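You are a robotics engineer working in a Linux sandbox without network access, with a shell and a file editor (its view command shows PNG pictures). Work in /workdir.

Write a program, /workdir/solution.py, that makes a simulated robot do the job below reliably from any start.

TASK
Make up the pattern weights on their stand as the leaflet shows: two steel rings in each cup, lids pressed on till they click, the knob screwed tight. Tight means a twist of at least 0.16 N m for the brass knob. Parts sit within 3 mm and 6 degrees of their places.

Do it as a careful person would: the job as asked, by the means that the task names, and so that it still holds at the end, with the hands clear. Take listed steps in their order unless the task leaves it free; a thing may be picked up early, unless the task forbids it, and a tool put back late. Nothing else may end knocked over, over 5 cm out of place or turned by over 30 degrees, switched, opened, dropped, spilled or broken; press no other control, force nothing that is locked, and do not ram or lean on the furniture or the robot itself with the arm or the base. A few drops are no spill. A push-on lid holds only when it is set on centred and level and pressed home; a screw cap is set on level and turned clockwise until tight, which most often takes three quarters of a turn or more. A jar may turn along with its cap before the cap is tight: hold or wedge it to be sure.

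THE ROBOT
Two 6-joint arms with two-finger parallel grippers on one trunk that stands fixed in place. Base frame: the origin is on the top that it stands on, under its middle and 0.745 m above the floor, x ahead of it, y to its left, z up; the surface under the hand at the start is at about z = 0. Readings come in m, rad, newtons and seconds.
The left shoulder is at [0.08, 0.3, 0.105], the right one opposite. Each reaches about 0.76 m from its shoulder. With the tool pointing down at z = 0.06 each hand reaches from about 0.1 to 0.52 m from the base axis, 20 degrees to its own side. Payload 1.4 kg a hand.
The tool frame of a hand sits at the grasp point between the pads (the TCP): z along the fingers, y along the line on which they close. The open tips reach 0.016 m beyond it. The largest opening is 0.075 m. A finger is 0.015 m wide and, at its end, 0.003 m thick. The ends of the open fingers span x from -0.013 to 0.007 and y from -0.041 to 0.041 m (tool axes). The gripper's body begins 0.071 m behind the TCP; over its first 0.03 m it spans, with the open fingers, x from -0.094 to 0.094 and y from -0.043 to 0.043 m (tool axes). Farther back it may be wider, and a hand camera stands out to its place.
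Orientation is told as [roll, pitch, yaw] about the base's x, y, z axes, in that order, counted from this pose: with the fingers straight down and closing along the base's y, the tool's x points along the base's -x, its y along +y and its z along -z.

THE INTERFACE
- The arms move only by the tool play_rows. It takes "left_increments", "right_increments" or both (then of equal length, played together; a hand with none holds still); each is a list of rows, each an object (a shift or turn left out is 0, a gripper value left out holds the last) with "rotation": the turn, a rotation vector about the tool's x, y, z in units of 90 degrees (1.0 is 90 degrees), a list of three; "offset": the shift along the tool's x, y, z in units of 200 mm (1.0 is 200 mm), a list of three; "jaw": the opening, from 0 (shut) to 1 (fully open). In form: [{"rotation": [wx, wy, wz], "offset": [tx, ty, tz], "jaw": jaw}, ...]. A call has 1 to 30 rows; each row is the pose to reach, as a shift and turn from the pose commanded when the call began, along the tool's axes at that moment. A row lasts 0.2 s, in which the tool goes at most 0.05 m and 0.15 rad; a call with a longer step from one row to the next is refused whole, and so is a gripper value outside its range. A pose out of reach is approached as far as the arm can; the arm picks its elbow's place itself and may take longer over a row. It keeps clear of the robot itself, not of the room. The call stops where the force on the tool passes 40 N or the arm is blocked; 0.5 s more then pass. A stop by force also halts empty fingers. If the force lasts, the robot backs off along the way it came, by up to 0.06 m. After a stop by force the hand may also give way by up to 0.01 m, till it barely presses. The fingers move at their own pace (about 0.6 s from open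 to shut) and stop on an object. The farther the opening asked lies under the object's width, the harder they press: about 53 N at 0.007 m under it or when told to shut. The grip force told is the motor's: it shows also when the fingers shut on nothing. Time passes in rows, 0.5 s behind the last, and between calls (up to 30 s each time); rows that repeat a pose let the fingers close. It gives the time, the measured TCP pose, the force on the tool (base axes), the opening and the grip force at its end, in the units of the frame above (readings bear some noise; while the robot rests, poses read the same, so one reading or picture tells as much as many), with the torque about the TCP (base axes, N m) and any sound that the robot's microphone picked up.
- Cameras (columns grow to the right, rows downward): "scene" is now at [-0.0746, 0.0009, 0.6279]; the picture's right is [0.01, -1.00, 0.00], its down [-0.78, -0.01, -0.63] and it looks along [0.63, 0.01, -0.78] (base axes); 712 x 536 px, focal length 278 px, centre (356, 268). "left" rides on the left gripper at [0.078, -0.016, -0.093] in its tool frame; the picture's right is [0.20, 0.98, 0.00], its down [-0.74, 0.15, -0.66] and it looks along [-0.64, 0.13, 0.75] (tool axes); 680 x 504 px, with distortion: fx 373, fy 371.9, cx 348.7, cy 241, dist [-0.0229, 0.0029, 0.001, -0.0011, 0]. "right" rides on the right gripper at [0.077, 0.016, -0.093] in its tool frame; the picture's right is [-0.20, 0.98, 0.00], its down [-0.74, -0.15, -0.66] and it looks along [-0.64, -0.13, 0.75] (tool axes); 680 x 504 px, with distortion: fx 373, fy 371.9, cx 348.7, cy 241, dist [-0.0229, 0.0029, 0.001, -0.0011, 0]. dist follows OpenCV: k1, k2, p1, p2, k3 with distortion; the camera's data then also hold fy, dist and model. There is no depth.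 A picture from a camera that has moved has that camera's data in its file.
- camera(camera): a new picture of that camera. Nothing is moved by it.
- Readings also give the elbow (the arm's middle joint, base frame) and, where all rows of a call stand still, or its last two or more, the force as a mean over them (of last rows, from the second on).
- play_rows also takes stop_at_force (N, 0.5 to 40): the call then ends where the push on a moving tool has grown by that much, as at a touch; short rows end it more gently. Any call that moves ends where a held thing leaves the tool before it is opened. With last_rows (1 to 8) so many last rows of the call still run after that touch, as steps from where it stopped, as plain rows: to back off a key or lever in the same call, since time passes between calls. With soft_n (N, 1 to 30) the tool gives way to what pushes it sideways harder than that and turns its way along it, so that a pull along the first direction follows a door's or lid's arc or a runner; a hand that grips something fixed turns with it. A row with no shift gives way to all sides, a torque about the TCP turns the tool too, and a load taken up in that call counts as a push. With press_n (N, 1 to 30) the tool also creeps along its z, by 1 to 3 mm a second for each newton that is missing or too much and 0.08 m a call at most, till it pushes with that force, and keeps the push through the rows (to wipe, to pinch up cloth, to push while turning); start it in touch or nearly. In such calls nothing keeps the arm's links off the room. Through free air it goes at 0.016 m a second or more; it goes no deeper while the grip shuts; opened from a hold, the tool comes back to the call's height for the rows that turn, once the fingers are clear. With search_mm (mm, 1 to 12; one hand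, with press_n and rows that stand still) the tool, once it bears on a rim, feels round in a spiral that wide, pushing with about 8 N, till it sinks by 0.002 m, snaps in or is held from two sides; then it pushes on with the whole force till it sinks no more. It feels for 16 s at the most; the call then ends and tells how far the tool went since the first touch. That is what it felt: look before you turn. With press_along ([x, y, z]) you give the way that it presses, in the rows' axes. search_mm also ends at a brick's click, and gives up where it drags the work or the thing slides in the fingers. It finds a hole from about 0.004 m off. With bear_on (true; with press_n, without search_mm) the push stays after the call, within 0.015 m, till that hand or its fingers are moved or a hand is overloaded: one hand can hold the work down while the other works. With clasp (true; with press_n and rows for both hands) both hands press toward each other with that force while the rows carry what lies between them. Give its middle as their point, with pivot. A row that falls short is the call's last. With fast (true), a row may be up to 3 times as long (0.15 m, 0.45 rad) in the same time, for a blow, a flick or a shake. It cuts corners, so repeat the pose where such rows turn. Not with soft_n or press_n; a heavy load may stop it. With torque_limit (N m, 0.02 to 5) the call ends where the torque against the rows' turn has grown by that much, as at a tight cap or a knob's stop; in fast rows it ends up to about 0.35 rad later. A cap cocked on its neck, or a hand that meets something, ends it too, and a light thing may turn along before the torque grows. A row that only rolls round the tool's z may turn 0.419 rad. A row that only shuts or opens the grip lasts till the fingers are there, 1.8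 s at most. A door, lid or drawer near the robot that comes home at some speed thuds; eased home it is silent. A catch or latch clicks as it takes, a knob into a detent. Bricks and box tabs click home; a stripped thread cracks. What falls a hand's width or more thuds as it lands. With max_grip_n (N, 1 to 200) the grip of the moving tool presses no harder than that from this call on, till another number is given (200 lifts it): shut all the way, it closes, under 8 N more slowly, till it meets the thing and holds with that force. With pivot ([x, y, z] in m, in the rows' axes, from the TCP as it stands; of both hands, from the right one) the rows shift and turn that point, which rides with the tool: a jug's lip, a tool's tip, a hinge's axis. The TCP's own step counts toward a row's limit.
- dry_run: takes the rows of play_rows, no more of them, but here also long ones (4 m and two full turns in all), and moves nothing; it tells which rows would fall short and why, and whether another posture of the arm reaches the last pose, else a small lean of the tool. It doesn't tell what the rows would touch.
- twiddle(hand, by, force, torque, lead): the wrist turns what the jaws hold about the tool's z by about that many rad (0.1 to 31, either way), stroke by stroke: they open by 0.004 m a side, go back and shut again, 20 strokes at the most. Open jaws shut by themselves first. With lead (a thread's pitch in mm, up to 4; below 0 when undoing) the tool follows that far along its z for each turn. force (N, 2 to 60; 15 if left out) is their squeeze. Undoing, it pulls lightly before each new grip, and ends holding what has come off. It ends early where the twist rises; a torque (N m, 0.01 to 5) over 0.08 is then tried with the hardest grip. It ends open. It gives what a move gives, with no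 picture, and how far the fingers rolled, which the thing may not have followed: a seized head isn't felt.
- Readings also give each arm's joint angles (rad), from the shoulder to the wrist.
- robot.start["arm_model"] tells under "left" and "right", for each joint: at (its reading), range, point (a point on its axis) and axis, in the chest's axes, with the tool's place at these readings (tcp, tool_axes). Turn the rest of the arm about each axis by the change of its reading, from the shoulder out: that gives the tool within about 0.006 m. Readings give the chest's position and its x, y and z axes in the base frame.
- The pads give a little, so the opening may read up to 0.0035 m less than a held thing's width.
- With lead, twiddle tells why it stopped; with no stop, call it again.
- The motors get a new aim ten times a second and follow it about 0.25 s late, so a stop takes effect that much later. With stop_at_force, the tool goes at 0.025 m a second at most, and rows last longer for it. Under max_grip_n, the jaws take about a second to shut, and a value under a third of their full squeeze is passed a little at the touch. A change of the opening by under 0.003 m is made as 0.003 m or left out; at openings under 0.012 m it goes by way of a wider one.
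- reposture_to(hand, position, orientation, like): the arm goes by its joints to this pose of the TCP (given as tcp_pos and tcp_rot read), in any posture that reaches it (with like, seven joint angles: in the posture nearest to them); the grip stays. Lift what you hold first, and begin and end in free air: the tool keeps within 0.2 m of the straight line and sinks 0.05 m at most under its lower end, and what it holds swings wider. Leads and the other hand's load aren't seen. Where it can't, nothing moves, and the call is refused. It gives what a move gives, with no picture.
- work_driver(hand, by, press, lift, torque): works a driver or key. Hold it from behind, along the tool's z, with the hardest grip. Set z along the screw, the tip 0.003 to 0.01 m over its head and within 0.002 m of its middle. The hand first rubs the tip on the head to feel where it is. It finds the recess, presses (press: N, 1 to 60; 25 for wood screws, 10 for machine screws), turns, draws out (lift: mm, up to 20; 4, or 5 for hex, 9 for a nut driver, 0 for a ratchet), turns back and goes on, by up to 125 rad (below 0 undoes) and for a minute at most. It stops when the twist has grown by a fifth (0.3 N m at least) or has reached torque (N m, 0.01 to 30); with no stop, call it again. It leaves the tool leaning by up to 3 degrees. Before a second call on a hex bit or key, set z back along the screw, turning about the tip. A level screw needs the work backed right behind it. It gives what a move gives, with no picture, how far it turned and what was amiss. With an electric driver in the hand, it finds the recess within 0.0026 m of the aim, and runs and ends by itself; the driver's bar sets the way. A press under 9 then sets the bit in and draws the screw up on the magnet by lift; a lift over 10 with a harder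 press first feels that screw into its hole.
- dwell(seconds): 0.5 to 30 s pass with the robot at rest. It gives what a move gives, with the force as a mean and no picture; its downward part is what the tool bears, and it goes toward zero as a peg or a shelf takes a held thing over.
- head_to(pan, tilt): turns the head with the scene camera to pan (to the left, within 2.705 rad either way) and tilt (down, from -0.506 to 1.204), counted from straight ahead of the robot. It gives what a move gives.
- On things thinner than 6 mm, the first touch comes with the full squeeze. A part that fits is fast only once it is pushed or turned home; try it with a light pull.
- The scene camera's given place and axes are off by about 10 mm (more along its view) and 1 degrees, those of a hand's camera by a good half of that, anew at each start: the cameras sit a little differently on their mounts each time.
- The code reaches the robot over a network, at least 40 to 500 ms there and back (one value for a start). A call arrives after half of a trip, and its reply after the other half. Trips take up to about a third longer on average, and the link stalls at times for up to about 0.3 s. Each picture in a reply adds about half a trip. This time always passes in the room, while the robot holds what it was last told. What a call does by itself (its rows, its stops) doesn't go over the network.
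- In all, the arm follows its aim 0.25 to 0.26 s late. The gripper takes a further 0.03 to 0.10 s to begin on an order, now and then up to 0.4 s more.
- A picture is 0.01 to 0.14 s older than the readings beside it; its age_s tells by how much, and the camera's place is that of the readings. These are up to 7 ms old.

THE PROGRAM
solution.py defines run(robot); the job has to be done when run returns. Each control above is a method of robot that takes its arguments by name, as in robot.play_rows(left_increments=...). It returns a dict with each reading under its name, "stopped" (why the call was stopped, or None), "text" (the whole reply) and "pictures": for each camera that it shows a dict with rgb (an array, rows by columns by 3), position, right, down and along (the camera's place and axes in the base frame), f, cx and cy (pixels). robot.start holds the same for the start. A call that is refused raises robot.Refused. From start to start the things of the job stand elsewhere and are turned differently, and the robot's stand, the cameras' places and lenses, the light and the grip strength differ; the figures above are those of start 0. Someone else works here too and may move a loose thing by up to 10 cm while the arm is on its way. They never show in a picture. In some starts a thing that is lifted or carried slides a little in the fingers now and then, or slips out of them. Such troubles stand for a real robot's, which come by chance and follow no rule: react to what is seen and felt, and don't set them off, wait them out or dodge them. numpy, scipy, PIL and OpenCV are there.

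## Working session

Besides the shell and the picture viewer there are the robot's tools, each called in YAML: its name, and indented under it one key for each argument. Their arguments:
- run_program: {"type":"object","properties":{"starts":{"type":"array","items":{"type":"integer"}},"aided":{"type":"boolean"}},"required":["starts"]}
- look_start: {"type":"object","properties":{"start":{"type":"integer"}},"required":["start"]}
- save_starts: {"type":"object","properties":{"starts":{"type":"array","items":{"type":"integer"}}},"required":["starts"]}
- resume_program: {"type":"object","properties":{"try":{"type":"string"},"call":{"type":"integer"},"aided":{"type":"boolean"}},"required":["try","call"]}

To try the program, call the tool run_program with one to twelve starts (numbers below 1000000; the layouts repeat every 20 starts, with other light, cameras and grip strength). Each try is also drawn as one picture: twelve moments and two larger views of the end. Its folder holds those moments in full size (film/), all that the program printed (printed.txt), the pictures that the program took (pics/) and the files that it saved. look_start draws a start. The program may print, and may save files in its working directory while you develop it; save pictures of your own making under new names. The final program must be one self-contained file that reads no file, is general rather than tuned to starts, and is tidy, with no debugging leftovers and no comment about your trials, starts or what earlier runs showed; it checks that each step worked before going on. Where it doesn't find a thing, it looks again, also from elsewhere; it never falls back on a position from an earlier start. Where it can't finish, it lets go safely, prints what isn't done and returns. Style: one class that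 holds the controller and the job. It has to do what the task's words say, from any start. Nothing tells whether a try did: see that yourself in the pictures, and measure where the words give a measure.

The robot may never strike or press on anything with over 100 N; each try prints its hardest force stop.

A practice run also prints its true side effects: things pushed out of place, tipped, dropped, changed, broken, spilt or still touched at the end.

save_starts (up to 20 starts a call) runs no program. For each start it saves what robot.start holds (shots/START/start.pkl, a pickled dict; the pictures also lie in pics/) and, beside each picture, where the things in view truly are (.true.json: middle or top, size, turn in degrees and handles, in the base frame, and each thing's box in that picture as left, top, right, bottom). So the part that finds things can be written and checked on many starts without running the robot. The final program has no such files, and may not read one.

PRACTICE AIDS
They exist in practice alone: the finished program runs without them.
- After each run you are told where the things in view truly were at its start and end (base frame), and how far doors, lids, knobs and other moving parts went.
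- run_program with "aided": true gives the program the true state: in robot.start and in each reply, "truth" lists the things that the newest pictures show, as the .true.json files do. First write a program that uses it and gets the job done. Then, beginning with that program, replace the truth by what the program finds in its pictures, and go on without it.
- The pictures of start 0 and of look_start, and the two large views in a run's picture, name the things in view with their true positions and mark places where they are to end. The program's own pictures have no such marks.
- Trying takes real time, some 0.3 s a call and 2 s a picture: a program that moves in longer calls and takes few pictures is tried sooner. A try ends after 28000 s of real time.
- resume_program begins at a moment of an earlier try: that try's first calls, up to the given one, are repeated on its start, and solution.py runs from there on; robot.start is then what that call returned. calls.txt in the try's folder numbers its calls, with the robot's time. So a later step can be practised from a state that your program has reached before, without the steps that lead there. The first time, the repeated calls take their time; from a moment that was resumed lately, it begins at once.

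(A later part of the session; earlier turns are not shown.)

```bash
cd /workdir && sed -n 1,380p src/c.py
```

```text
    # ------------------------------------------------------------ finding things again

    def look_around(self, arm, point):
        """Maps the parts near a point from two sides, which also tells how high they lie."""
        seen = []
        for swivel in (0.5, -0.5):
            goal = self.vantage(arm, point, 0.3, swivel, 0.23, 0.08)
            if goal is not None and self.swing(arm, goal):
                view = self.hand_view(arm)
                seen += [(name, sighted(view, fit.place[:3, 3]), yaw_of(fit.place))
                         for name, fit in self.parts_in(view, self.greens[arm.side], 3)]
        for name, (centre, _), yaw in seen:
            if flat_distance(centre, self.on_rod(0)) > 0.03:
                rays = [ray for other, ray, _ in seen if other == name and flat_distance(ray[0], centre) < 0.02]
                place = upright(blend(*rays, (TRAY_FLOOR / 2 * UP, np.outer(UP, UP) / 0.004 ** 2)), yaw)
                self.things = [thing for thing in self.things if flat_distance(thing.place[:3, 3], centre) > 0.025]
                self.note_part(name, place).place = place
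        self.park(arm)

    def seek(self, name, last_seen):
        """Looks for a part that the map lacks: where its colour shows, and where it was last."""
        known = sum(thing.name == name for thing in self.things)
        for arm in self.arms.values():
            self.park(arm)
        mapped = np.array([thing.place[:3, 3] for thing in self.things] + [self.on_rod(0)])
        spots = [point for hue, point, _ in colour_spots(self.scene_view(), self.greens['scene'])
                 if hue == KINDS[name].hue and flat_distance(mapped, point).min() > 0.035]
        spots = sorted(spots, key=lambda point: flat_distance(point, last_seen))
        around = [last_seen + 0.09 * toward(angle) for angle in np.arange(4) * np.pi / 2]
        self.debug('say', 'seek', name, last_seen * 1e3, len(spots), *np.array(spots[:3]) * 1e3)
        for point in spots[:1] + [last_seen] + spots[1:5] + around + self.trays:
            self.look_around(self.arms['left' if point[1] > self.on_rod(0)[1] else 'right'], point * [1, 1, 0])
            if sum(thing.name == name for thing in self.things) > known:
                return

    def complete_map(self):
        """Seeks the parts that the first views missed, so that no hand runs into them."""
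        for name, kind in KINDS.items():
            if sum(thing.name == name for thing in self.things) < STEPS[len(self.done):].count(name):
                self.seek(name, self.trays[kind.side == 'right'])

    def seek_stand(self, arm):
        """Finds the stand anew, with the camera of an empty hand."""
        self.spot_stand()
        for swivel in (0.4, -0.4):
            fit = self.view_stand(arm, 0.45, swivel, 1)[1]
            self.stand.place = upright([*fit.place[:2, 3], 0], yaw_of(fit.place))

    # ------------------------------------------------------------ taking a part

    @staticmethod
    def tip_pose(point, pitch, heading):
        """The tool pose that has the tips of the pads at the point."""
        tool = hand_pose((0, 0, 0), pitch, heading)
        tool[:3, 3] = point - apply(tool, FINGERTIP)
        return tool

    def grip_pose(self, kind, place, pitch, heading):
        return self.tip_pose(place[:3, 3] + kind.pinch * UP, pitch, heading)

    @staticmethod
    def lowest_tip(pitch):
        """How low the fingertips get on the rod before its top meets the gripper."""
        return ROD_TOP + 0.003 - (FINGERTIP[2] + ROOT_PLATE) / np.cos(pitch)

    def on_rod(self, height):
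        return self.stand.place[:3, 3] + height * UP

    def rod_headings(self, arm, turn=None):
        """Headings of the hand at the rod, the best first; a hexagon's turn on the stand narrows them."""
        straight = bearing(arm, self.on_rod(0))
        if turn is None:
            return straight + np.array([0, 0.25, -0.25, 0.5, -0.5])
        nearest = wrap(yaw_of(self.stand.place) + turn + np.pi / 2 - straight, SIXTH)
        return straight + np.array([nearest, nearest - np.sign(nearest) * SIXTH])

    def rod_heading(self, arm, kind, pitch):
        """The best heading with which a part, held at this pitch, goes over the rod and down it."""
        for heading in self.rod_headings(arm, self.cup_turn if kind.hexagonal else None):
            tips = [self.on_rod(height + kind.pinch) for height in (ROD_TOP + 2 * HOVER, self.stack_top)]
            if all(self.reachable(arm, self.tip_pose(tip, pitch, heading)) is not None for tip in tips):
                return heading
        return None

    def rod_pitches(self, arm, kind):
        """Pitches that suit the rod, first those that bring the part nearest to its place."""
        def drop(pitch):
            return max(self.lowest_tip(pitch) - kind.pinch - self.stack_top, 0), abs(pitch - 0.69)
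        return [pitch for pitch in sorted((0.62, 0.7, 0.76, 0.85), key=drop)
                if self.rod_heading(arm, kind, pitch) is not None]

    def plan_grip(self, arm, thing, pitches):
        """The best grip that keeps fingers and camera off the other things, or None."""
        kind, straight = thing.kind, bearing(arm, thing.place[:3, 3])
        if kind.hexagonal:
            turns = wrap(yaw_of(thing.place) + np.pi / 2 - straight, SIXTH) + SIXTH * np.arange(-2, 3)
        else:
            turns = np.arange(-1.6, 1.7, 0.16)
        obstacles, plans = self.obstacles(skip=thing), []
        half = [0, kind.width / 2 + GAP, 0, 0]
        fingers = np.vstack([(FINGER_BALLS + half) * [1, side, 1, 1] for side in (1, -1)])
        for (rank, pitch), heading in product(enumerate(pitches), straight + turns):
            tool = self.grip_pose(kind, thing.place, pitch, heading)
            gap = min(self.clearance(tool, fingers, obstacles[1:]), self.clearance(tool, BODY_BALLS, obstacles))
            failures = sum(flat_distance(point, thing.place[:3, 3]) < 0.03 and abs(wrap(heading - tried)) < 0.4
                           for point, tried in self.failed_grips)
            if gap > 0.002:
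                cost = 0.3 * rank + abs(heading - straight) + 150 * max(0.007 - gap, 0) + 2 * failures
                plans.append(SimpleNamespace(cost=cost, arm=arm, thing=thing, pitch=pitch, heading=heading, tool=tool))
        for plan in sorted(plans, key=lambda plan: plan.cost):
            if all(self.reachable(arm, pose(rise * UP) @ plan.tool) is not None for rise in (0, 0.06)):
                return plan
        return None

    def plan_fetch(self, things, for_rod):
        """The best grip on one of the things: one that suits the rod, or else any."""
        kind = things[0].kind
        for arm in (self.arms[kind.side], self.other(self.arms[kind.side])):
            pitches = self.rod_pitches(arm, kind) if for_rod else (0.45, 0.25, 0.0)
            plans = [plan for plan in (self.plan_grip(arm, thing, pitches) for thing in things) if plan]
            if plans:
                return min(plans, key=lambda plan: plan.cost + 5 * plan.thing.place[0, 3])
        return None

    def look_down_on(self, arm, thing, pitch, heading):
        """Brings the hand just over a part, as upright as can be; tells whether it got there."""
        top, obstacles = thing.place[:3, 3] + (thing.kind.height + 0.03) * UP, self.obstacles()
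        for lean in (0.3, 0.45, 0.6, pitch):
            above = self.tip_pose(top, min(lean, pitch), heading)
            if (self.clearance(above, BODY_BALLS, obstacles) > 0.01
                    and all(self.reachable(arm, pose(rise * UP) @ above) is not None for rise in (0, 0.02))):
                break
        return self.travel(arm, pose(0.02 * UP) @ above) and self.line(arm, above)

    def take(self, arm, thing, pitch, heading):
        """Measures a part from two slants, grips it and lifts it; tells whether it is held."""
        kind = thing.kind
        arm.jaw = min(kind.width + 2 * GAP, FULL_OPENING)
        if not self.look_down_on(arm, thing, pitch, heading):
            return False
        view = self.hand_view(arm)
        fit = self.fit_part(view, kind, thing.place[:3, 3])
        self.debug('hover', view, thing, fit)
        if fit.quality < 0.58:
            return False
        estimates = [(thing.place[:3, 3], MAP_CERTAINTY / 4), sighted(view, fit.place[:3, 3])]
        thing.place = upright(blend(*estimates), yaw_of(fit.place))
        if kind.hexagonal:
            heading += wrap(yaw_of(thing.place) + np.pi / 2 - heading, SIXTH)
        rise = (kind.height - kind.pinch + 0.008) * UP
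        clear = pose(rise) @ self.grip_pose(kind, thing.place, pitch, heading)
        if not self.line(arm, clear) or not self.settle(arm, clear):
            return False
        view = self.hand_view(arm)
        fit = self.fit_near(view, kind.shape, [thing.place], 0.005, 0.002)
        self.debug('hover', view, thing, fit)
        if fit.quality > 0.55:
            thing.place = upright(blend(*estimates, sighted(view, fit.place[:3, 3])), yaw_of(thing.place))
        self.debug('placed', thing)
        if not self.straddle(arm, self.grip_pose(kind, thing.place, pitch, heading), rise, heading):
            return False
        self.set_jaw(arm, 0.0, max_grip_n=FIRM_GRIP)
        origin = upright(thing.place[:3, 3], heading + np.pi / 2)
        arm.held = SimpleNamespace(name=thing.name, kind=kind, origin=origin, pitch=pitch, bias=np.zeros(3),
                                   in_hand=np.linalg.inv(self.tool(arm)) @ origin)
        arm.held.in_hand[1, 3] = 0.0
        return self.holds(arm) and self.shift(arm, 0.06 * UP) and self.holds(arm)

    def straddle(self, arm, grip, rise, heading):
        """Lowers the open fingers each side of a part, anew where they come to rest off the grip."""
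        allowance = -0.0007 * (UP + toward(heading))
        for attempt in range(3):
            target = pose(allowance) @ grip
            if attempt or flat_distance(self.tool(arm)[:3, 3], target[:3, 3]) > 0.002:
                self.settle(arm, pose(rise) @ target)
            self.line(arm, target, stop_at_force=10)
            self.debug('grip', arm, None, grip)
            ahead, _, above = (apply(self.tool(arm), FINGERTIP) - apply(grip, FINGERTIP)) @ upright(UP, heading)[:3, :3]
            if abs(ahead + 0.0007) < 0.0025 and above < 0.002:
                return True
            allowance = allowance - 0.5 * ahead * toward(heading)
            self.line(arm, pose(rise) @ target)
        return False

    def holds(self, arm):
        return abs(self.opening(arm) - arm.held.kind.width) < 0.005

    def release(self, arm):
        self.set_jaw(arm, arm.held.kind.width + 2 * GAP)
        arm.held = None

    def free_spots(self, arm):
        """Free places for the held part, where it can be gripped for the rod, each with its tool pose."""
        held, obstacles = arm.held, self.obstacles()[1:]
        grid, hues, seen = table_map(self.scene_view(), 0.0)
        green, seen = hue_names(hues, self.greens['scene']) == 'green', seen & (grid[..., 0] > 0.15)
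        spots = sorted(grid[::8, ::8][share_under(disc(0.06, 61), green, seen)[::8, ::8] > 0.97],
                       key=lambda spot: abs(flat_distance(spot, arm.points[0]) - 0.33)
                       + 0.3 * flat_distance(spot, self.on_rod(0)))
        choices = [(upright(spot, bearing(arm, spot) + np.pi / 2), 0.02) for spot in spots]
        if green[flat_distance(grid, held.origin[:3, 3]) < 0.02].mean() > 0.9:
            choices.insert(0, (held.origin, -1.0))
        for place, room in choices:
            tool = self.grip_pose(held.kind, place, held.pitch - 0.03, yaw_of(place) - np.pi / 2)
            if (self.clearance(tool, HAND_BALLS, obstacles) > room and self.reachable(arm, tool) is not None
                    and self.plan_fetch([SimpleNamespace(kind=held.kind, place=place)], True)):
                yield place, tool

    def put_down(self, arm):
        """Sets the held part down, where it came from or on another free spot, and lets go of it."""
        self.park(self.other(arm))
        self.park(arm)
        for place, tool in islice(self.free_spots(arm), 4):
            if self.travel(arm, pose(0.06 * UP) @ tool):
                self.line(arm, pose(-0.002 * UP) @ tool, stop_at_force=8)
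            self.debug('say', 'put down', place[:3, 3] * 1e3, (self.tool(arm) - tool)[:3, 3] * 1e3)
            miss = (self.tool(arm) - tool)[:3, 3]
            arrived = flat_distance(miss, 0) < 0.02 and miss[2] < 0.012
            if arrived:
                self.note_part(arm.held.name, place).place = pose(miss) @ place
            if arrived or not self.holds(arm):
                self.release(arm)
            self.shift(arm, 0.06 * UP)
            if arm.held is None:
                return
        raise RuntimeError(f'there is no free spot for the {arm.held.name}')

    def fetch(self, name):
        """Gets a part into a hand so that it can go onto the rod, and gives that hand."""
        for _ in range(7):
            things = [thing for thing in self.things if thing.name == name]
            if not things:
                self.seek(name, self.trays[KINDS[name].side == 'right'])
                continue
            direct = self.plan_fetch(things, True)
            plan = direct or self.plan_fetch(things, False)
            if plan is None:
                break
            arm, thing = plan.arm, plan.thing
            self.debug('say', 'fetch', name, arm.side, thing.place[:3, 3] * 1e3, plan.pitch, round(np.degrees(plan.heading)))
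            self.park(self.other(arm))
            taken = self.take(arm, thing, plan.pitch, plan.heading)
            self.things = [other for other in self.things if other is not thing]
            if taken and direct:
                return arm
            if taken:
                self.put_down(arm)
                continue
            self.debug('say', 'TAKE FAILED', self.opening(arm))
            self.failed_grips.append((thing.place[:3, 3], plan.heading))
            if arm.held:
                self.release(arm)
            self.shift(arm, 0.05 * UP)
            self.seek(name, thing.place[:3, 3])
        raise RuntimeError(f'the {name} could not be found or gripped')

    # ------------------------------------------------------------ threading

    def see_held(self, arm):
        """A view by the hand's own camera, which tells how the part sits in the fingers now."""
        view, held = self.hand_view(arm), arm.held
        guess, tip = view.tool @ held.in_hand, apply(view.tool, FINGERTIP)
        across, forward, up = guess[:3, :3].T
        model = HELD_LID if held.kind.shape is LID else held.kind.shape
        shifts, fits = shift_grid((up, 0.007, 0.0005), (across, 0.001, 0.0005)), []
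        for angle in np.arange(-5, 6) * 0.08:
            tipped = twist(np.r_[0, 0, 0, across * angle], tip) @ guess
            starts = search(view, model, [pose(depth * MM * forward) @ tipped for depth in range(-6, 7, 3)], shifts)
            fits.append(best_fit(view, model, guess, starts[:1 if angle else 5],
                                 [0.001, 0.003, 0.005, 0.2, 0.01, 0.01], (3, 2, 2)))
        fit = max(fits, key=lambda fit: support(fit) - 0.3 * fit.count * np.linalg.norm(turn_between(guess, fit.place)))
        if fit.quality > 0.6:
            place = fit.place.copy()
            place[:3, 3] = blend((guess[:3, 3], MAP_CERTAINTY / 2), sighted(view, place[:3, 3]))
            held.in_hand = np.linalg.inv(view.tool) @ place
        return view, fit

    def see_held_from_side(self, arm):
        """A view of the held part by the other hand's camera."""
        view, tool, model = self.hand_view(self.other(arm)), self.tool(arm), arm.held.kind.shape
        near_side = np.sign(apply(np.linalg.inv(tool), view.camera[:3, 3])[1])
        view = without(view, cover(view, self.finger_solids(arm, tool, [near_side]), 3))
        guess = tool @ arm.held.in_hand
        shifts = shift_grid(*((axis, 0.006, 0.0005) for axis in view.camera[:3, :2].T))
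        return view, best_fit(view, model, guess, search(view, model, [guess], shifts),
                              [0.003] * 3 + [0.01] * 3, (3, 2, 2))

    def watch(self, arm):
        """Puts the idle hand's camera where it sees the rod from the side."""
        goal = self.vantage(arm, self.on_rod(0.155), 0.6, 0.0, 0.28, 0.15, wary=True)
        arm.jaw = FULL_OPENING
        if goal is not None:
            self.swing(arm, goal)

    def measure_miss(self, arm):
        """How far the held part is from the rod's top, by two cameras that look across each other.

        It is None where neither of them sees both the part and the stand.
        """
        misses = []
        for view, part in (self.see_held(arm), self.see_held_from_side(arm)):
            place = part.place if part.quality > 0.6 else self.tool(arm) @ arm.held.in_hand
            stand = self.fit_stand(without(view, cover(view, [apply(place, arm.held.kind.shape.solids[0])])), 0.006)
            self.debug('miss', view, part, stand)
            if part.quality > 0.6 and stand.quality > 0.6:
                point, certainty = sighted(view, part.place[:3, 3])
                misses.append((point - apply(stand.place, ROD_TOP * UP), certainty))
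        expected = apply(self.tool(arm), arm.held.in_hand[:3, 3]) - self.on_rod(ROD_TOP) - arm.held.bias
        return blend((expected, MAP_CERTAINTY / 4), *misses) if misses else None

    def over_rod(self, arm, heading, height):
        """The tool pose that has the held part level on the rod's axis, so high over its top."""
        part = upright(self.on_rod(ROD_TOP + height) + arm.held.bias, heading + np.pi / 2)
        return part @ np.linalg.inv(arm.held.in_hand)

    def aim(self, arm):
        """Brings the held part just over the rod and centres it; gives the hand's heading, or None."""
        heading = self.rod_heading(arm, arm.held.kind, arm.held.pitch)
        self.park(self.other(arm))
        if heading is None or not self.travel(arm, self.over_rod(arm, heading, 2 * HOVER)):
            return None
        self.watch(self.other(arm))
        self.settle(arm, self.over_rod(arm, heading, HOVER), 0.003)
        for _ in range(4):
            miss = self.measure_miss(arm) if self.holds(arm) else None
            if miss is None:
                return None
            part = self.tool(arm) @ arm.held.in_hand
            arm.held.bias = part[:3, 3] - miss - self.on_rod(ROD_TOP)
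            self.debug('aim', arm, miss, part)
            if flat_distance(miss, 0) > 0.001 or tilt_of(part) > 0.04:
                if not self.settle(arm, self.over_rod(arm, heading, HOVER), 0.001):
                    return None
            if flat_distance(miss, 0) < 0.0035 and tilt_of(part) < 0.12:
                return heading
        return None

    def held_height(self, arm):
        """How high the held part's underside is over the rod's top."""
        return apply(self.tool(arm), arm.held.in_hand[:3, 3])[2] - arm.held.bias[2] - ROD_TOP

    def lower(self, arm, heading, height):
        """Lowers the held part along the rod; tells whether it got there freely."""
        target = self.over_rod(arm, heading, height)
        ok = self.line(arm, target, 0.008, stop_at_force=10)
        self.debug('lower', arm, ok, target)
        return ok and self.held_height(arm) - height < 0.005

    def wiggle(self, arm, heading):
        """Stirs a part that has caught on the shoulder under the stud; tells whether it sinks."""
        height = self.held_height(arm)
        if not -0.016 < height < -0.007 or not self.holds(arm):
            return False
        target, path = self.over_rod(arm, heading, height - 0.008), [arm.aim]
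        for angle, radius in zip(np.arange(24) * np.pi / 4, np.r_[np.linspace(0.001, 0.003, 22), 0, 0]):
            path.append(solve_joints(arm, pose(radius * toward(angle)) @ target, path[-1], 0.0))
        ok = all(joints is not None for joints in path) and self.play(arm, path[1:])
        self.debug('lower', arm, ('wiggle', ok), target)
        return ok and self.held_height(arm) < height - 0.004

    def slide_on(self, arm, heading):
        """Lowers the held part over the rod, until the fingertips are just over the stack, and lets go."""
        in_hand, kind = arm.held.in_hand, arm.held.kind
        lowest = max((in_hand[2, 3] + ROOT_PLATE) / in_hand[2, 2] + 0.004,
                     self.stack_top + max(0.002 - kind.sinks, 0.007 - kind.pinch) - ROD_TOP)
        sag = 0.0
        for height in (-0.009, -0.022, lowest):
            if not self.lower(arm, heading, height + sag) and not self.wiggle(arm, heading):
                if self.held_height(arm) > -0.016:
                    return False
                break
            sag = max(height - self.held_height(arm), 0.0) if height < -0.02 else 0.0
        self.release(arm)
        self.leave_rod(arm, heading)
        return True

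    def leave_rod(self, arm, heading):
        """Takes the open hand up from the stack and back off the rod."""
        self.shift(arm, 0.025 * UP)
```

```bash
cd /workdir && sed -n 380,700p src/c.py; cat src/dev.py src/exp.py src/z.py build.sh
```

```text
        self.shift(arm, 0.025 * UP)
        self.shift(arm, 0.02 * UP - 0.07 * toward(heading))

    def mount(self, name, put_on):
        """Fetches a part and puts it onto the rod, anew where it is lost or misses; gives the hand."""
        arm = self.fetch(name)
        for attempt in range(9):
            heading = self.aim(arm)
            if heading is not None and put_on(arm, heading):
                return arm
            self.debug('say', 'MOUNT FAILED', heading, self.opening(arm), self.stack())
            where = apply(self.tool(arm), FINGERTIP)
            if flat_distance(where, self.on_rod(0)) < 0.02 and where[2] < ROD_TOP + 2 * HOVER:
                self.shift(arm, (ROD_TOP + 2 * HOVER - where[2]) * UP)
            if not self.holds(arm):
                self.release(arm)
                if flat_distance(where, self.on_rod(0)) < 0.01 and name != 'knob' and self.inspect(arm, name):
                    return arm
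                self.seek(name, where)
                arm = self.fetch(name)
            elif attempt % 3 == 2:
                self.put_down(arm)
                arm = self.fetch(name)
            elif heading is None:
                self.seek_stand(self.other(arm))
            else:
                arm.held.bias += (-0.003, 0.006)[attempt % 3] * toward(heading)
        raise RuntimeError(f'the {name} would not go onto the rod')

    # ------------------------------------------------------------ checking the stack

    def seat_height(self, name):
        """Where the underside of the next part belongs."""
        if name == 'ring':
            return self.stack_top - CUP_DEPTH + self.done[-1:].count('ring') * KINDS['ring'].height
        return self.stack_top - KINDS[name].sinks

    def fit_on_rod(self, view, model, height, hexagonal):
        yaws = yaw_of(self.stand.place) + (np.arange(8) * SIXTH / 8 if hexagonal else np.zeros(1))
        fit = self.fit_near(view, model, [upright(self.on_rod(height), yaw) for yaw in yaws], 0.008, 0.0007)
        self.debug('inspect', None, view, fit, height)
        return fit

    def inspect(self, arm, name):
        """How far the topmost part lies above its place, and the top hexagon's turn; None if it is not seen."""
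        kind, height = KINDS[name], self.seat_height(name)
        arm.jaw = FULL_OPENING
        self.park(self.other(arm))
        for swivel in (0.0, 0.5, -0.5):
            goal = self.vantage(arm, self.on_rod(height + 0.015), 0.4, swivel, 0.22, -0.08)
            if goal is None or not self.swing(arm, goal):
                continue
            view, model, level = self.hand_view(arm), kind.shape, height
            view = without(view, cover(view, [apply(self.stand.place, rod)
                                              for rod in stand_shape(height + kind.height).solids[1:]], 3))
            if name == 'ring':
                cup = self.fit_on_rod(view, CUP, self.stack_top - CUP_HEIGHT, True)
                if cup.quality < 0.6:
                    continue
                level += cup.place[2, 3] + CUP_HEIGHT - self.stack_top
                model = shape(rims=RING.creases + RING.rims)
                view = without(view, ~cover(view, [apply(cup.place, loop(23.5, CUP_HEIGHT / MM, 6))], 0))
            fit = self.fit_on_rod(view, model, level, kind.hexagonal)
            if fit.quality > (0.7 if kind.hexagonal else 0.5) and (name != 'ring' or fit.place[2, 3] > level - 0.0045):
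                turn = yaw_of((cup if name == 'ring' else fit).place) - yaw_of(self.stand.place)
                return SimpleNamespace(rise=fit.place[2, 3] - level, turn=wrap(turn, SIXTH))
        return None

    def square(self, rim, turn=0.0):
        """Turns a cup, and the lid that lies on it, into line by gripping their flats from the side."""
        obstacles, height = self.obstacles(), rim - 0.006
        for arm in self.arms.values():
            self.park(arm)
        for pitch, arm in product((0.7, 0.85, 1.0, 1.1), self.arms.values()):
            for heading in self.rod_headings(arm, turn):
                grip = self.tip_pose(self.on_rod(height) + 0.003 * toward(heading), pitch, heading)
                entry = pose(0.02 * UP - 0.07 * toward(heading)) @ grip
                if (self.lowest_tip(pitch) > height - 0.005 or self.clearance(grip, BODY_BALLS, obstacles) < 0.001
                        or self.reachable(arm, grip) is None or self.reachable(arm, entry) is None):
                    continue
                arm.jaw = FULL_OPENING
                self.debug('say', 'square', arm.side, pitch, np.degrees(heading))
                if self.travel(arm, entry) and self.line(arm, grip, stop_at_force=10) and self.settle(arm, grip, 0.002):
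                    self.set_jaw(arm, 0.0, max_grip_n=30)
                    self.set_jaw(arm, FULL_OPENING)
                self.line(arm, entry)
                return self.park(arm)

    # ------------------------------------------------------------ pressing a lid on

    @staticmethod
    def pushing(arm, joints, force):
        """The joints' aims that make the fingertips, where they rest, push straight down with this force."""
        return joints - force * tip_slopes(arm, joints)[2] / STIFFNESS

    def plan_press(self, height):
        """The arm, pitch and heading that have room to push on the stack at this height."""
        plans = []
        for arm, pitch, turn in product(self.arms.values(), (0.6, 0.75, 0.92), np.linspace(-0.75, 0.75, 7)):
            heading = bearing(arm, self.on_rod(0)) + turn
            joints = self.reachable(arm, self.tip_pose(self.on_rod(height), pitch, heading))
            entry = self.tip_pose(self.on_rod(height + 0.03) - 0.07 * toward(heading), pitch, heading)
            if joints is None or self.lowest_tip(pitch) > height - 0.004 or self.reachable(arm, entry) is None:
                continue
            aim = self.pushing(arm, joints, PUSH)
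            cramped = max(0.17 - self.camera_room(arm, aim), 0.1 * (aim[3] + 0.1 - arm.limits[3, 1]), 0)
            plans.append((50 * cramped + pitch + 0.3 * abs(turn), arm, pitch, heading))
        if not plans:
            raise RuntimeError('no hand reaches the lid to press it')
        return min(plans, key=lambda plan: plan[0])[1:]

    def press(self, height, opening):
        """Pushes on the stack with a fingertip each side of the rod; tells whether the lids have clicked.

        A lid stays as deep as it is at its click, so the push comes at once and in full.
        """
        arm, pitch, heading = self.plan_press(height)
        self.debug('press', arm, pitch, heading)
        self.park(self.other(arm))
        above = self.tip_pose(self.on_rod(height + 0.012), pitch, heading)
        arm.jaw = opening
        if self.travel(arm, pose(0.018 * UP - 0.07 * toward(heading)) @ above) and self.line(arm, above):
            self.settle(arm, above, 0.002)
            touch = solve_joints(arm, pose(-0.009 * UP) @ above, arm.aim, 0.0)
            self.debug('touch', arm, height)
            self.play(arm, [self.pushing(arm, touch, PUSH * share) for share in PULSE], fast=True)
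            self.debug('touch', arm, height)
        self.leave_rod(arm, heading)
        return self.open_lids == 0

    # ------------------------------------------------------------ screwing the knob on

    def heading_now(self, arm):
        return wrap(yaw_of(self.tool(arm)) + np.pi)

    def circle(self, arm, grip_at, heading, pace, rest=1, **options):
        """Sets the jaws and turns the hand about the rod to this heading; tells whether it got there."""
        start, path = wrap(yaw_of(tool_pose(arm, arm.aim)) + np.pi), [arm.aim]
        for between in np.linspace(start, heading, int(abs(heading - start) / pace) + 2)[1:]:
            path.append(solve_joints(arm, grip_at(between), path[-1], 0.0))
            if path[-1] is None:
                return False
        return self.play(arm, path + path[-1:] * rest, **options)

    def stroke_range(self, arm, grip_at, bend=0.85):
        """The lowest and highest heading of a stroke, or None where there is no room for one."""
        headings = [heading for heading in bearing(arm, self.on_rod(0)) + np.arange(-0.9, 1.0, 0.05)
                    if abs(heading) < 1.9 and self.reachable(arm, grip_at(heading), bend) is not None]
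        return (headings[0], headings[-1]) if len(headings) > 4 else None

    def start_knob(self, arm, heading):
        """Sets the knob onto the stud, turns it until its thread takes, and tries it with a light pull."""
        pressed = partial(self.over_rod, arm, height=-0.010)
        low, high = self.stroke_range(arm, pressed, 0.55) or (heading, heading)
        self.lower(arm, heading, -0.008)
        self.park(self.other(arm))
        self.debug('knob', arm, 'set')
        if self.held_height(arm) > -0.002:
            self.circle(arm, pressed, min(heading + 0.4, high), 0.04)
            self.debug('knob', arm, 'back')
        self.circle(arm, pressed, max(heading - 0.7, low), 0.04)
        self.debug('knob', arm, 'turned')
        self.knob_turned, before = heading - self.heading_now(arm), self.held_height(arm)
        self.stud = apply(self.tool(arm), arm.held.in_hand[:3, 3]) * [1, 1, 0] + (KNOB_PINCH + arm.held.bias[2]) * UP
        self.rest_aim(arm)
        self.shift(arm, 0.008 * UP)
        self.debug('knob', arm, 'pulled')
        if not self.holds(arm) or before > -0.001 or self.held_height(arm) > before + 0.003:
            return False
        self.shift(arm, -0.008 * UP)
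        self.release(arm)
        return True

    def wind_back(self, arm, grip_at, heading):
        """Opens the fingers, takes the hand round to the start of a stroke, and tells them to shut."""
        arm.jaw = KINDS['knob'].width + 0.012
        if self.circle(arm, grip_at, heading, 0.125):
            self.catch_up(arm, 0.002)
        else:
            self.settle(arm, grip_at(self.heading_now(arm) - 0.05), 0.002)
        arm.jaw = 0.0
        return self.heading_now(arm)

    def run_knob_down(self, arm, grip_at):
        """Spins the knob down its thread with a grip so light that it slips where the knob seats."""
        low, high = self.stroke_range(arm, grip_at)
        for _ in range(60):
            start = self.wind_back(arm, grip_at, high)
            whole = self.circle(arm, grip_at, max(low, start - (FREE_RUN - self.knob_turned)), 0.11, max_grip_n=14)
            self.debug('knob', arm, 'stroke')
            self.knob_turned += start - self.heading_now(arm)
            if self.reply['stopped'] or self.knob_turned > FREE_RUN - 0.2:
                return
            if not whole:
                low = self.heading_now(arm) + 0.1

    def twist_on(self, arm):
        return self.reply[f'{arm.side}_torque'][2]

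    def tighten_knob(self, arm, grip_at):
        """Turns the knob on until the twist, less the arm's own friction, is ample.

        The steps are brisk, as the weights creep round for as long as the knob rubs on them.
        """
        low, high = self.stroke_range(arm, grip_at)
        high = self.wind_back(arm, grip_at, high)
        arm.jaw, idle = KINDS['knob'].width + 0.012, []
        for heading in np.linspace(high, low, 5)[1:]:
            if not self.circle(arm, grip_at, heading, 0.1, 4):
                low = self.heading_now(arm) + 0.1
                break
            idle.append(self.twist_on(arm))
        friction, twist_felt, strained = max(np.median(idle or [0]), 0.03), 0.0, 0.0
        self.debug('say', 'friction', np.array(idle) * 100)
        for _ in range(int((FREE_RUN + 5 * np.pi - self.knob_turned) / max(high - low, 0.3)) + 1):
            heading = self.wind_back(arm, grip_at, high)
            self.set_jaw(arm, 0.0, max_grip_n=KNOB_GRIP)
            while heading > low + 0.15 and abs(self.opening(arm) - KINDS['knob'].width) < 0.005:
                step = min(0.9 if twist_felt < TIGHT / 3 else 0.45, heading - low)
                heading -= step
                if not self.circle(arm, grip_at, heading, 0.23, 4, fast=True):
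                    break
                twist_felt = self.twist_on(arm) - friction
                self.debug('knob', arm, 'tighten')
                strained = strained + step if twist_felt > 0.6 * TIGHT else 0.0
                if twist_felt > TIGHT or strained > 1.7:
                    return True
        return False

    def screw_knob(self):
        arm = self.mount('knob', self.start_knob)
        self.checkpoint('knob started')
        grip_at = max((partial(self.tip_pose, self.stud, pitch) for pitch in (0.7, 0.85, 1.0)),
                      key=lambda grip: min(np.ptp(self.stroke_range(arm, grip) or 0), 1.6))
        if not self.stroke_range(arm, grip_at):
            raise RuntimeError('the hand has no room to turn the knob')
        self.run_knob_down(arm, grip_at)
        self.checkpoint('knob run down')
        tight = self.tighten_knob(arm, grip_at)
        self.set_jaw(arm, KINDS['knob'].width + 2 * GAP)
        self.leave_rod(arm, self.heading_now(arm))
        self.park(arm)
        if not tight:
            raise RuntimeError('the knob did not come tight')
        if self.open_lids and not self.press(self.stack_top, 0.036):
            raise RuntimeError('a lid sprang open under the knob')

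    # ------------------------------------------------------------ the job

    def add_part(self, name):
        """Puts the next part in its place on the stack, and presses it home if it is a lid."""
        kind, is_lid = KINDS[name], name.endswith('lid')
        top = max(self.stack_top, self.seat_height(name) + kind.height)
        rim, overturn = self.stack_top if is_lid else top, 0.0
        self.open_lids += is_lid
        arm = self.mount(name, self.slide_on)
        for attempt in range(4):
            error = self.inspect(arm, name)
            if error is None:
                self.seek_stand(arm)
                error = self.inspect(arm, name)
            if error is None:
                raise RuntimeError(f'the {name} is not to be seen in its place')
            askew = abs(error.turn) > 0.05 + 0.01 * attempt or kind.hexagonal and error.rise > 0.004
            if askew and attempt < 3 and name != 'pincushion':
                overturn -= np.clip(error.turn, -0.05, 0.05) * (attempt > 0)
                self.square(rim, overturn)
            elif not is_lid or self.press(top, 0.03):
                break
            else:
                self.square(rim)
        else:
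            raise RuntimeError(f'the {name} did not click home')
        self.cup_turn, self.stack_top = 0.0 if is_lid else error.turn, top

    def clear_away(self):
        """Lets go of whatever a hand still has, on the table, and raises both hands."""
        for arm in self.arms.values():
            self.rest_aim(arm)
            tip = apply(self.tool(arm), FINGERTIP)
            if self.stand and flat_distance(tip, self.on_rod(0)) < 0.02 and tip[2] < ROD_TOP + HOVER:
                if arm.held:
                    self.release(arm)
                self.set_jaw(arm, FULL_OPENING)
                self.leave_rod(arm, self.heading_now(arm))
            if arm.held and self.holds(arm):
                self.put_down(arm)
            self.park(arm)

    def do_job(self):
        try:
            self.calibrate()
            self.complete_map()
            for name in STEPS[len(self.done):]:
                if name == 'knob':
                    self.screw_knob()
                else:
                    self.add_part(name)
                self.done.append(name)
                self.checkpoint(name)
        except (RuntimeError, self.robot.Refused) as trouble:
            print(f'Not done: {", ".join(STEPS[len(self.done):])} ({trouble}).')
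        try:
            self.clear_away()
        except (RuntimeError, self.robot.Refused) as trouble:
            print(f'The hands could not be cleared ({trouble}).')


import pickle, time, traceback, os, base64, copy
RESUME=None
np.set_printoptions(suppress=True, precision=1, linewidth=200)
NAMES={'cup':'weight cup','lid':'weight lid','ring':'steel ring','pincushion':'ring pincushion','knob':'brass knob'}
class Spy:
    def __init__(s,robot):
        s.robot=robot;s.start=robot.start;s.Refused=robot.Refused;s.n=0;s.log=[];s.truth=robot.start.get('truth',[]);s.f=open('log.txt','w');s.last=robot.start;s.truths=list(s.truth)
    def say(s,*a):
        print(f'[{s.n}]',*a,file=s.f,flush=True)
    def __getattr__(s,k):
        def call(**kw):
            r=getattr(s.robot,k)(**kw);s.n+=1
            if 'truth' in r: s.truth=r['truth'];s.truths+=r['truth']*bool(r.get('pictures'))
            if k=='camera': s.log.append((s.n,k,kw,r,s.last,copy.deepcopy({h:(a.trailing,a.held) for h,a in s.j.arms.items()})))
            elif k!='dry_run':
                s.last=r
                ex=[l for l in r['text'].split('\n') if not l.startswith(('left','right','time','chest','head','stopped','stops so')) or 'reach' in l]
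                if ex or r['stopped']: s.say('  !',k,{a:b for a,b in kw.items() if 'incre' not in a},r['stopped'],ex)
            return r
        return call
def overlay(view,fits,name,image=None):
    im=cv2.resize((view.image if image is None else image).astype(np.uint8)[:,:,::-1],None,fx=2,fy=2,interpolation=cv2.INTER_CUBIC)
    for fit in fits:
        for m in fit.matches:
            if m.view.camera is view.camera:
                for u,w in zip(project(view,apply(fit.place,m.points)),m.weights):
                    cv2.circle(im,tuple((u*2+.5).round().astype(int).tolist()),1,(0,255,0) if w>.3 else (0,0,255),-1)
    cv2.imwrite(name,im[::-1,::-1])
class Dev(PatternWeights):
    def say(s,*a): s.robot.say(*a)
    def find_mount(s,arm,view):
        f=super().find_mount(arm,view);s.say('mount',arm.side,'%.2f'%f.quality,arm.errors[9:]*1e3);return f
    def parts_in(s,view,green,doubt=1.0):
        r=super().parts_in(view,green,doubt);s.say(' parts',' '.join('%s:%.2f'%(n,f.quality) for n,f in r));return r
    def fit_stand(s,view,*a,**k):
        f=super().fit_stand(view,*a,**k);s.say(' stand q %.2f n %d'%(f.quality,f.count),(f.place[:3,3]-s.stand.place[:3,3])*1e3);return f
    def sight(s,arm,view,fits):
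        overlay(view,[f for t,f in fits],f'o{s.robot.n:03d}.jpg');super().sight(arm,view,fits)
        s.say('sight',arm.side,len(s.sightings[-1].pairs),'deg',np.degrees(arm.errors[:6]),'mm',arm.errors[6:9]*1e3,'jit',s.sightings[-1].jitter*1e3)
    def true_of(s,name,p,pool=None):
        c=[t for t in (s.robot.truths[::-1] if pool is None else pool) if t['name']==NAMES.get(name.split()[-1],name)]
        return min(c,key=lambda t:round(np.linalg.norm(np.array(t['centre'][:2])-p[:2])/.03)) if c else None
    def report(s):
        for t in s.things+[s.stand]:
            n=getattr(t,'name','weight stand');q=s.true_of(n,t.place[:3,3])
            s.say('  map',n,t.place[:2,3]*1e3,*((((t.place[:2,3]-q['centre'][:2])*1e3),'%.1f'%np.degrees(wrap(yaw_of(t.place)-np.radians(q['yaw']),SIXTH))) if q else ()))
    def checkpoint(s,label=''):
        pickle.dump({k:([] if k=='sightings' else v) for k,v in s.__dict__.items() if k not in('robot','reply')},open(f'ck_{s.robot.n}.pkl','wb'));s.say('checkpoint',label,s.reply['time'])
    def tr(s,name,p=None):
        q=s.true_of(name,s.stand.place[:3,3] if p is None else p,s.robot.truth);return (np.array(q['centre'])*1e3,q['yaw'],q['tilt']) if q else None
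    def stack(s):
        return [(t['name'].split()[-1],*(np.array(t['centre'])*1e3).round().astype(int).tolist(),t['yaw'],t['tilt']) for t in sorted(s.robot.truth,key=lambda t:t['centre'][2]*('stand' not in t['name'])) if flat_distance(t['centre'],s.stand.place[:3,3])<.02]
def run(robot):
    spy=Spy(robot);t0=time.time()
    if RESUME:
        j=Dev.__new__(Dev);j.__dict__.update(pickle.loads(base64.b64decode(RESUME[1])));j.robot=spy;j.reply=robot.start;spy.n=RESUME[0]
    else: j=Dev(spy)
    spy.j=j
    for t in j.things: t.kind=KINDS[t.name]
    try: experiment(j)
    except Exception:
        spy.say(traceback.format_exc());print(traceback.format_exc()[-600:])
    spy.say('end',spy.last['time'],time.time()-t0)
    pickle.dump((robot.start,spy.log),open('log.pkl','wb'))
def _debug(s,what,*a):
    if what=='miss':
        view,part,stand=a;eye=s.arms['left' if flat_distance(view.camera[:3,3],s.tool(s.arms['left'])[:3,3])<.135 and np.abs(view.joints-s.joints(s.arms['left'])).max()<.05 else 'right'];overlay(view,[part,stand],f'o{s.robot.n:03d}{eye.side[0]}.jpg')
        s.say('  view',eye.side,'q %.2f/%d %.2f/%d'%(part.quality,part.count,stand.quality,stand.count),'d',(part.place[:3,3]-apply(stand.place,ROD_TOP*UP))*1e3,'stand',(stand.place-s.stand.place)[:3,3]*1e3,'tilt %.1f'%np.degrees(tilt_of(part.place)))
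    if what=='hover':
        view,thing,fit=a;overlay(view,[fit],f'o{s.robot.n:03d}.jpg');s.say('  hover',thing.name,'q %.2f'%fit.quality,(fit.place-thing.place)[:3,3]*1e3,'blend',(blend((thing.place[:3,3],MAP_CERTAINTY),sighted(view,fit.place[:3,3]))-thing.place[:3,3])*1e3)
    if what=='placed':
        t=a[0];q=s.tr(t.name,t.place[:3,3]);s.say('  placed',t.place[:3,3]*1e3,'minus true',t.place[:2,3]*1e3-q[0][:2] if q else None)
    if what=='grip':
        arm,thing,T=a;h=yaw_of(T)+np.pi;s.say('  grip lag (fwd,left,up)',(s.tool(arm)-T)[:3,3]@upright(UP,h)[:3,:3]*1e3,'tip z %.1f'%(apply(s.tool(arm),FINGERTIP)[2]*1e3),s.reply[arm.side+'_force'])
    if what=='inspect':
        arm,view,fit,h=a;overlay(view,[fit],f'o{s.robot.n:03d}i.jpg');s.say('  inspect q %.2f/%d'%(fit.quality,fit.count),(fit.place[:3,3]-s.on_rod(h))*1e3,'yaw %.1f tilt %.1f'%(np.degrees(wrap(yaw_of(fit.place)-yaw_of(s.stand.place),SIXTH)),np.degrees(tilt_of(fit.place))),s.stack()[:1],s.stack()[-3:])
    if what=='say': s.say('  ',*a)
    if what=='knob':
        arm,tag=a;T=s.tool(arm);s.say('  ',tag,'h %.1f'%np.degrees(s.heading_now(arm)),'tip',(apply(T,FINGERTIP)-s.on_rod(0))*1e3,'hh %.1f'%(s.held_height(arm)*1e3) if arm.held else '','Tz',s.reply[arm.side+'_torque'][2],'o',s.opening(arm),' '.join('%s%d:%d'%(t[0][0],t[3],t[4]) for t in s.stack() if t[0] not in('ring','lid')))
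    if what=='touch': s.say('  touch',(apply(s.tool(a[0]),FINGERTIP)-s.on_rod(a[1]))*1e3,s.reply[a[0].side+'_force'])
    if what=='press': s.say('  press',a[0].side,*a[1:])
    if what=='aim':
        arm,miss,part=a;s.say('  aim',miss*1e3,'bias',arm.held.bias*1e3,'in_hand',arm.held.in_hand[:3,3]*1e3,'true',s.stack()[:1],s.stack()[-1:])
    if what=='lower':
        arm,ok,T=a;s.say('  lower',ok,'lag',(s.tool(arm)-T)[:3,3]*1e3,'tip z %.1f'%(apply(s.tool(arm),FINGERTIP)[2]*1e3),s.reply[arm.side+'_force'])
Dev.debug=_debug
Dev.trays=[np.array([.3,.3,0]),np.array([.3,-.3,0])];Dev.failed_grips=[];Dev.cup_turn=0.;Dev.open_lids=0
def _calibrate(s):
    if s.stand: return
    PatternWeights.calibrate(s);s.report();s.checkpoint('calibrated')
Dev.calibrate=_calibrate
def _settle(s,arm,T,*a):
    n=s.robot.n;r=PatternWeights.settle(s,arm,T,*a);s.say('  settle',s.robot.n-n,(s.tool(arm)-T)[:3,3]*1e3);return r
Dev.settle=_settle
Dev.fit_stand=PatternWeights.fit_stand
def _play(s,arm,path,*a,**k):
    try: r=PatternWeights.play(s,arm,path,*a,**k)
    except s.robot.Refused:
        s.say('REFUSED',arm.side,'joints',s.joints(arm)*100,'path',path[0]*100,path[-1]*100,'\n'+''.join(traceback.format_stack()[-5:-1]));raise
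    off=s.joints(arm)-path[-1];f=max(np.linalg.norm(s.reply[h+'_force']) for h in s.arms)
    if np.abs(off).max()>.06 or VERBOSE: s.say('  ~play',arm.side,len(path),'from',path[0]*100,'to',path[-1]*100,'off',off*100)
    if f>9: s.say('  ~force',arm.side,s.reply['left_force'],s.reply['right_force'],traceback.extract_stack()[-2].name,traceback.extract_stack()[-3].name)
    return r
Dev.play=_play
VERBOSE=False
def experiment(j):
    if RESUME and not hasattr(j,'done'): j.done=STEPS[:-1]
    j.do_job()


def run(robot):
    PatternWeights(robot).do_job()
#!/bin/bash
# dev build: ./build.sh ; resumed: ./build.sh resume RUN CALL ; final build: ./build.sh final
cd /workdir
if [ "$1" = final ]; then cat src/a.py src/b.py src/c.py src/z.py > solution.py
else cat src/a.py src/b.py src/c.py src/dev.py src/exp.py > solution.py; fi
if [ "$1" = resume ]; then echo "RESUME=($3,'$(base64 -w0 runs/$2*/ck_$3.pkl)')" >> solution.py; fi
python3 -c "import ast;ast.parse(open('/workdir/solution.py').read())"
```

```bash
cd /workdir && ls runs/047_start17/ck* runs/047_start33/ck* runs/047_start24/ck*; cat tools/lg.sh; tools/lg.sh 047_start17 500 620 200 | tail -70
```

```text
runs/047_start17/ck_107.pkl
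runs/047_start17/ck_139.pkl
runs/047_start17/ck_181.pkl
runs/047_start17/ck_211.pkl
runs/047_start17/ck_242.pkl
runs/047_start17/ck_274.pkl
runs/047_start17/ck_310.pkl
runs/047_start17/ck_336.pkl
runs/047_start17/ck_366.pkl
runs/047_start17/ck_395.pkl
runs/047_start17/ck_436.pkl
runs/047_start17/ck_45.pkl
runs/047_start17/ck_465.pkl
runs/047_start17/ck_493.pkl
runs/047_start17/ck_529.pkl
runs/047_start17/ck_73.pkl
runs/047_start24/ck_124.pkl
runs/047_start24/ck_155.pkl
runs/047_start24/ck_196.pkl
runs/047_start24/ck_227.pkl
runs/047_start24/ck_263.pkl
runs/047_start24/ck_294.pkl
runs/047_start24/ck_333.pkl
runs/047_start24/ck_364.pkl
runs/047_start24/ck_398.pkl
runs/047_start24/ck_432.pkl
runs/047_start24/ck_469.pkl
runs/047_start24/ck_48.pkl
runs/047_start24/ck_502.pkl
runs/047_start24/ck_90.pkl
runs/047_start33/ck_115.pkl
runs/047_start33/ck_148.pkl
runs/047_start33/ck_191.pkl
runs/047_start33/ck_224.pkl
runs/047_start33/ck_264.pkl
runs/047_start33/ck_300.pkl
runs/047_start33/ck_343.pkl
runs/047_start33/ck_395.pkl
runs/047_start33/ck_431.pkl
runs/047_start33/ck_47.pkl
runs/047_start33/ck_485.pkl
runs/047_start33/ck_533.pkl
runs/047_start33/ck_565.pkl
runs/047_start33/ck_602.pkl
runs/047_start33/ck_641.pkl
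runs/047_start33/ck_76.pkl
#!/bin/bash
# lg.sh RUN from to
grep -v "^ \[" /workdir/runs/$1*/log.txt | awk -F'[][]' -v a=$2 -v b=$3 '$2>=a && $2<=b' | sed 's/! play_rows//; s/hand out of reach, approached as far as the arm can//' | cut -c1-${4:-200}
[500]    stroke h -0.1 tip [  3.6  -1.7 159.5]  Tz 0.08 o 0.0276 s83:-100 c37:141 c72:141 c106:-99 p140:-29 k170:14
[502]    stroke h -0.1 tip [  3.4  -1.4 158.4]  Tz 0.02 o 0.0276 s83:-100 c37:141 c72:141 c106:-99 p140:-29 k169:-93
[504]    stroke h -0.1 tip [  2.8  -1.7 158. ]  Tz 0.05 o 0.0276 s83:-100 c37:141 c72:141 c106:-99 p140:-29 k169:161
[506]    stroke h 0.1 tip [  2.8  -1.7 158.8]  Tz 0.06 o 0.0276 s83:-100 c37:141 c72:141 c106:-99 p140:-29 k169:55
[508]    stroke h 0.3 tip [  2.4  -1.5 158.4]  Tz 0.03 o 0.0276 s83:-100 c37:141 c72:141 c106:-99 p140:-29 k168:-50
[510]    stroke h -0.0 tip [  2.5  -1.5 158.5]  Tz 0.07 o 0.0272 s83:-100 c37:141 c72:141 c106:-99 p140:-29 k168:-155
[512]    stroke h -0.3 tip [  4.4  -1.4 158.3]  Tz 0.04 o 0.0264 s83:-100 c37:141 c72:141 c106:-99 p140:-29 k168:106
[514]    stroke h -0.1 tip [  2.9  -1.6 159.2]  Tz 0.04 o 0.0264 s83:-100 c37:141 c72:141 c106:-99 p140:-29 k167:-1
[516]    stroke h -0.2 tip [  2.5  -1.4 157.7]  Tz 0.06 o 0.0264 s83:-100 c37:141 c72:141 c106:-99 p140:-29 k167:-109
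[518]    stroke h -0.1 tip [  2.5  -1.7 158.5]  Tz 0.02 o 0.0264 s83:-100 c37:141 c72:141 c106:-99 p140:-29 k167:143
[520]    stroke h -0.0 tip [  2.7  -1.5 158.7]  Tz -0.01 o 0.0264 s83:-100 c37:141 c72:141 c106:-99 p140:-29 k167:35
[522]    stroke h -0.0 tip [  2.4  -1.8 157.5]  Tz 0.06 o 0.0264 s83:-100 c37:141 c72:141 c106:-99 p140:-29 k166:-72
[524]    stroke h 0.2 tip [  1.8  -1.6 158.3]  Tz 0.0 o 0.0264 s83:-100 c37:141 c72:141 c106:-99 p140:-29 k166:180
[526]    stroke h 0.1 tip [  2.6  -1.5 158.8]  Tz 0.06 o 0.0264 s83:-100 c37:141 c72:141 c106:-99 p140:-29 k166:72
[529]    stroke h 35.9 tip [  2.1  -0.9 160.8]  Tz 0.05 o 0.0264 s83:-100 c37:141 c72:141 c106:-99 p140:-29 k165:0
[529] checkpoint knob run down 1616.5
[534]    friction [3. 2. 2. 3.]
[537]    tighten h 54.7 tip [  2.4  -0.2 160.4]  Tz 0.03 o 0.026 s83:-100 c37:141 c72:141 c106:-99 p140:-29 k165:-52
[538]    tighten h 3.6 tip [  1.9  -1.6 160.5]  Tz 0.03 o 0.026 s83:-100 c37:141 c72:141 c106:-99 p140:-29 k165:-104
[541]    tighten h 54.0 tip [  2.4   0.3 159.6]  Tz 0.06 o 0.026 s83:-100 c37:141 c72:141 c106:-99 p140:-29 k165:-160
[542]    tighten h 3.4 tip [  2.2  -1.4 159.9]  Tz 0.01 o 0.026 s83:-100 c37:141 c72:141 c106:-99 p140:-29 k165:149
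[545]    tighten h 54.3 tip [  2.5   0.1 160.2]  Tz 0.03 o 0.0264 s83:-100 c37:141 c72:141 c106:-99 p140:-29 k165:96
[546]    tighten h 3.3 tip [  2.2  -1.5 160.4]  Tz 0.04 o 0.0264 s83:-100 c37:141 c72:141 c106:-99 p140:-29 k165:44
[549]    tighten h 55.5 tip [  5.4   3.9 160.9]  Tz 0.0 o 0.026 s83:-100 c37:141 c72:141 c106:-99 p140:-29 k165:12
[550]    {'fast': True} stopped in row 5 (right hand): the held thing left the tool; the commanded pose is now the measured one []
[550]   ~play right 9 from [ 90.9   9.4 161.3  63.5 152.9  -1.4] to [107.6  30.6 130.8 101.9 213.8  91.9] off [ -1.2  -5.2   5.8 -13.1  -4.2 -13.3]
[553]    {'fast': True} stopped in row 7 (right hand): the held thing left the tool; the commanded pose is now the measured one []
[553]   ~play right 9 from [ 75.   33.5 126.4 107.3  94.4 -96.1] to [ 90.9   9.4 161.3  63.5 153.   -1.3] off [ 0.1 -1.1  0.3 -7.1 -1.3 -0.5]
[557]    {'fast': True} stopped in row 7 (right hand): the held thing left the tool; the commanded pose is now the measured one []
[557]   ~play right 9 from [ 75.   33.5 126.4 107.3  94.4 -96.1] to [ 90.9   9.4 161.3  63.5 152.9  -1.5] off [ 0.8  0.3 -1.  -6.1 -0.5 -0.8]
[561]    {'fast': True} stopped in row 7 (right hand): the held thing left the tool; the commanded pose is now the measured one []
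[561]   ~play right 9 from [ 75.   33.5 126.4 107.3  94.4 -96.1] to [ 91.    9.4 161.3  63.5 153.3  -1. ] off [ 0.9  0.3 -0.8 -6.6 -0.2 -0.5]
[565]    {'fast': True} stopped in row 7 (right hand): the held thing left the tool; the commanded pose is now the measured one []
[569]    {'fast': True} stopped in row 7 (right hand): the held thing left the tool; the commanded pose is now the measured one []
[574] end 1740.3 1280.5750966072083
```

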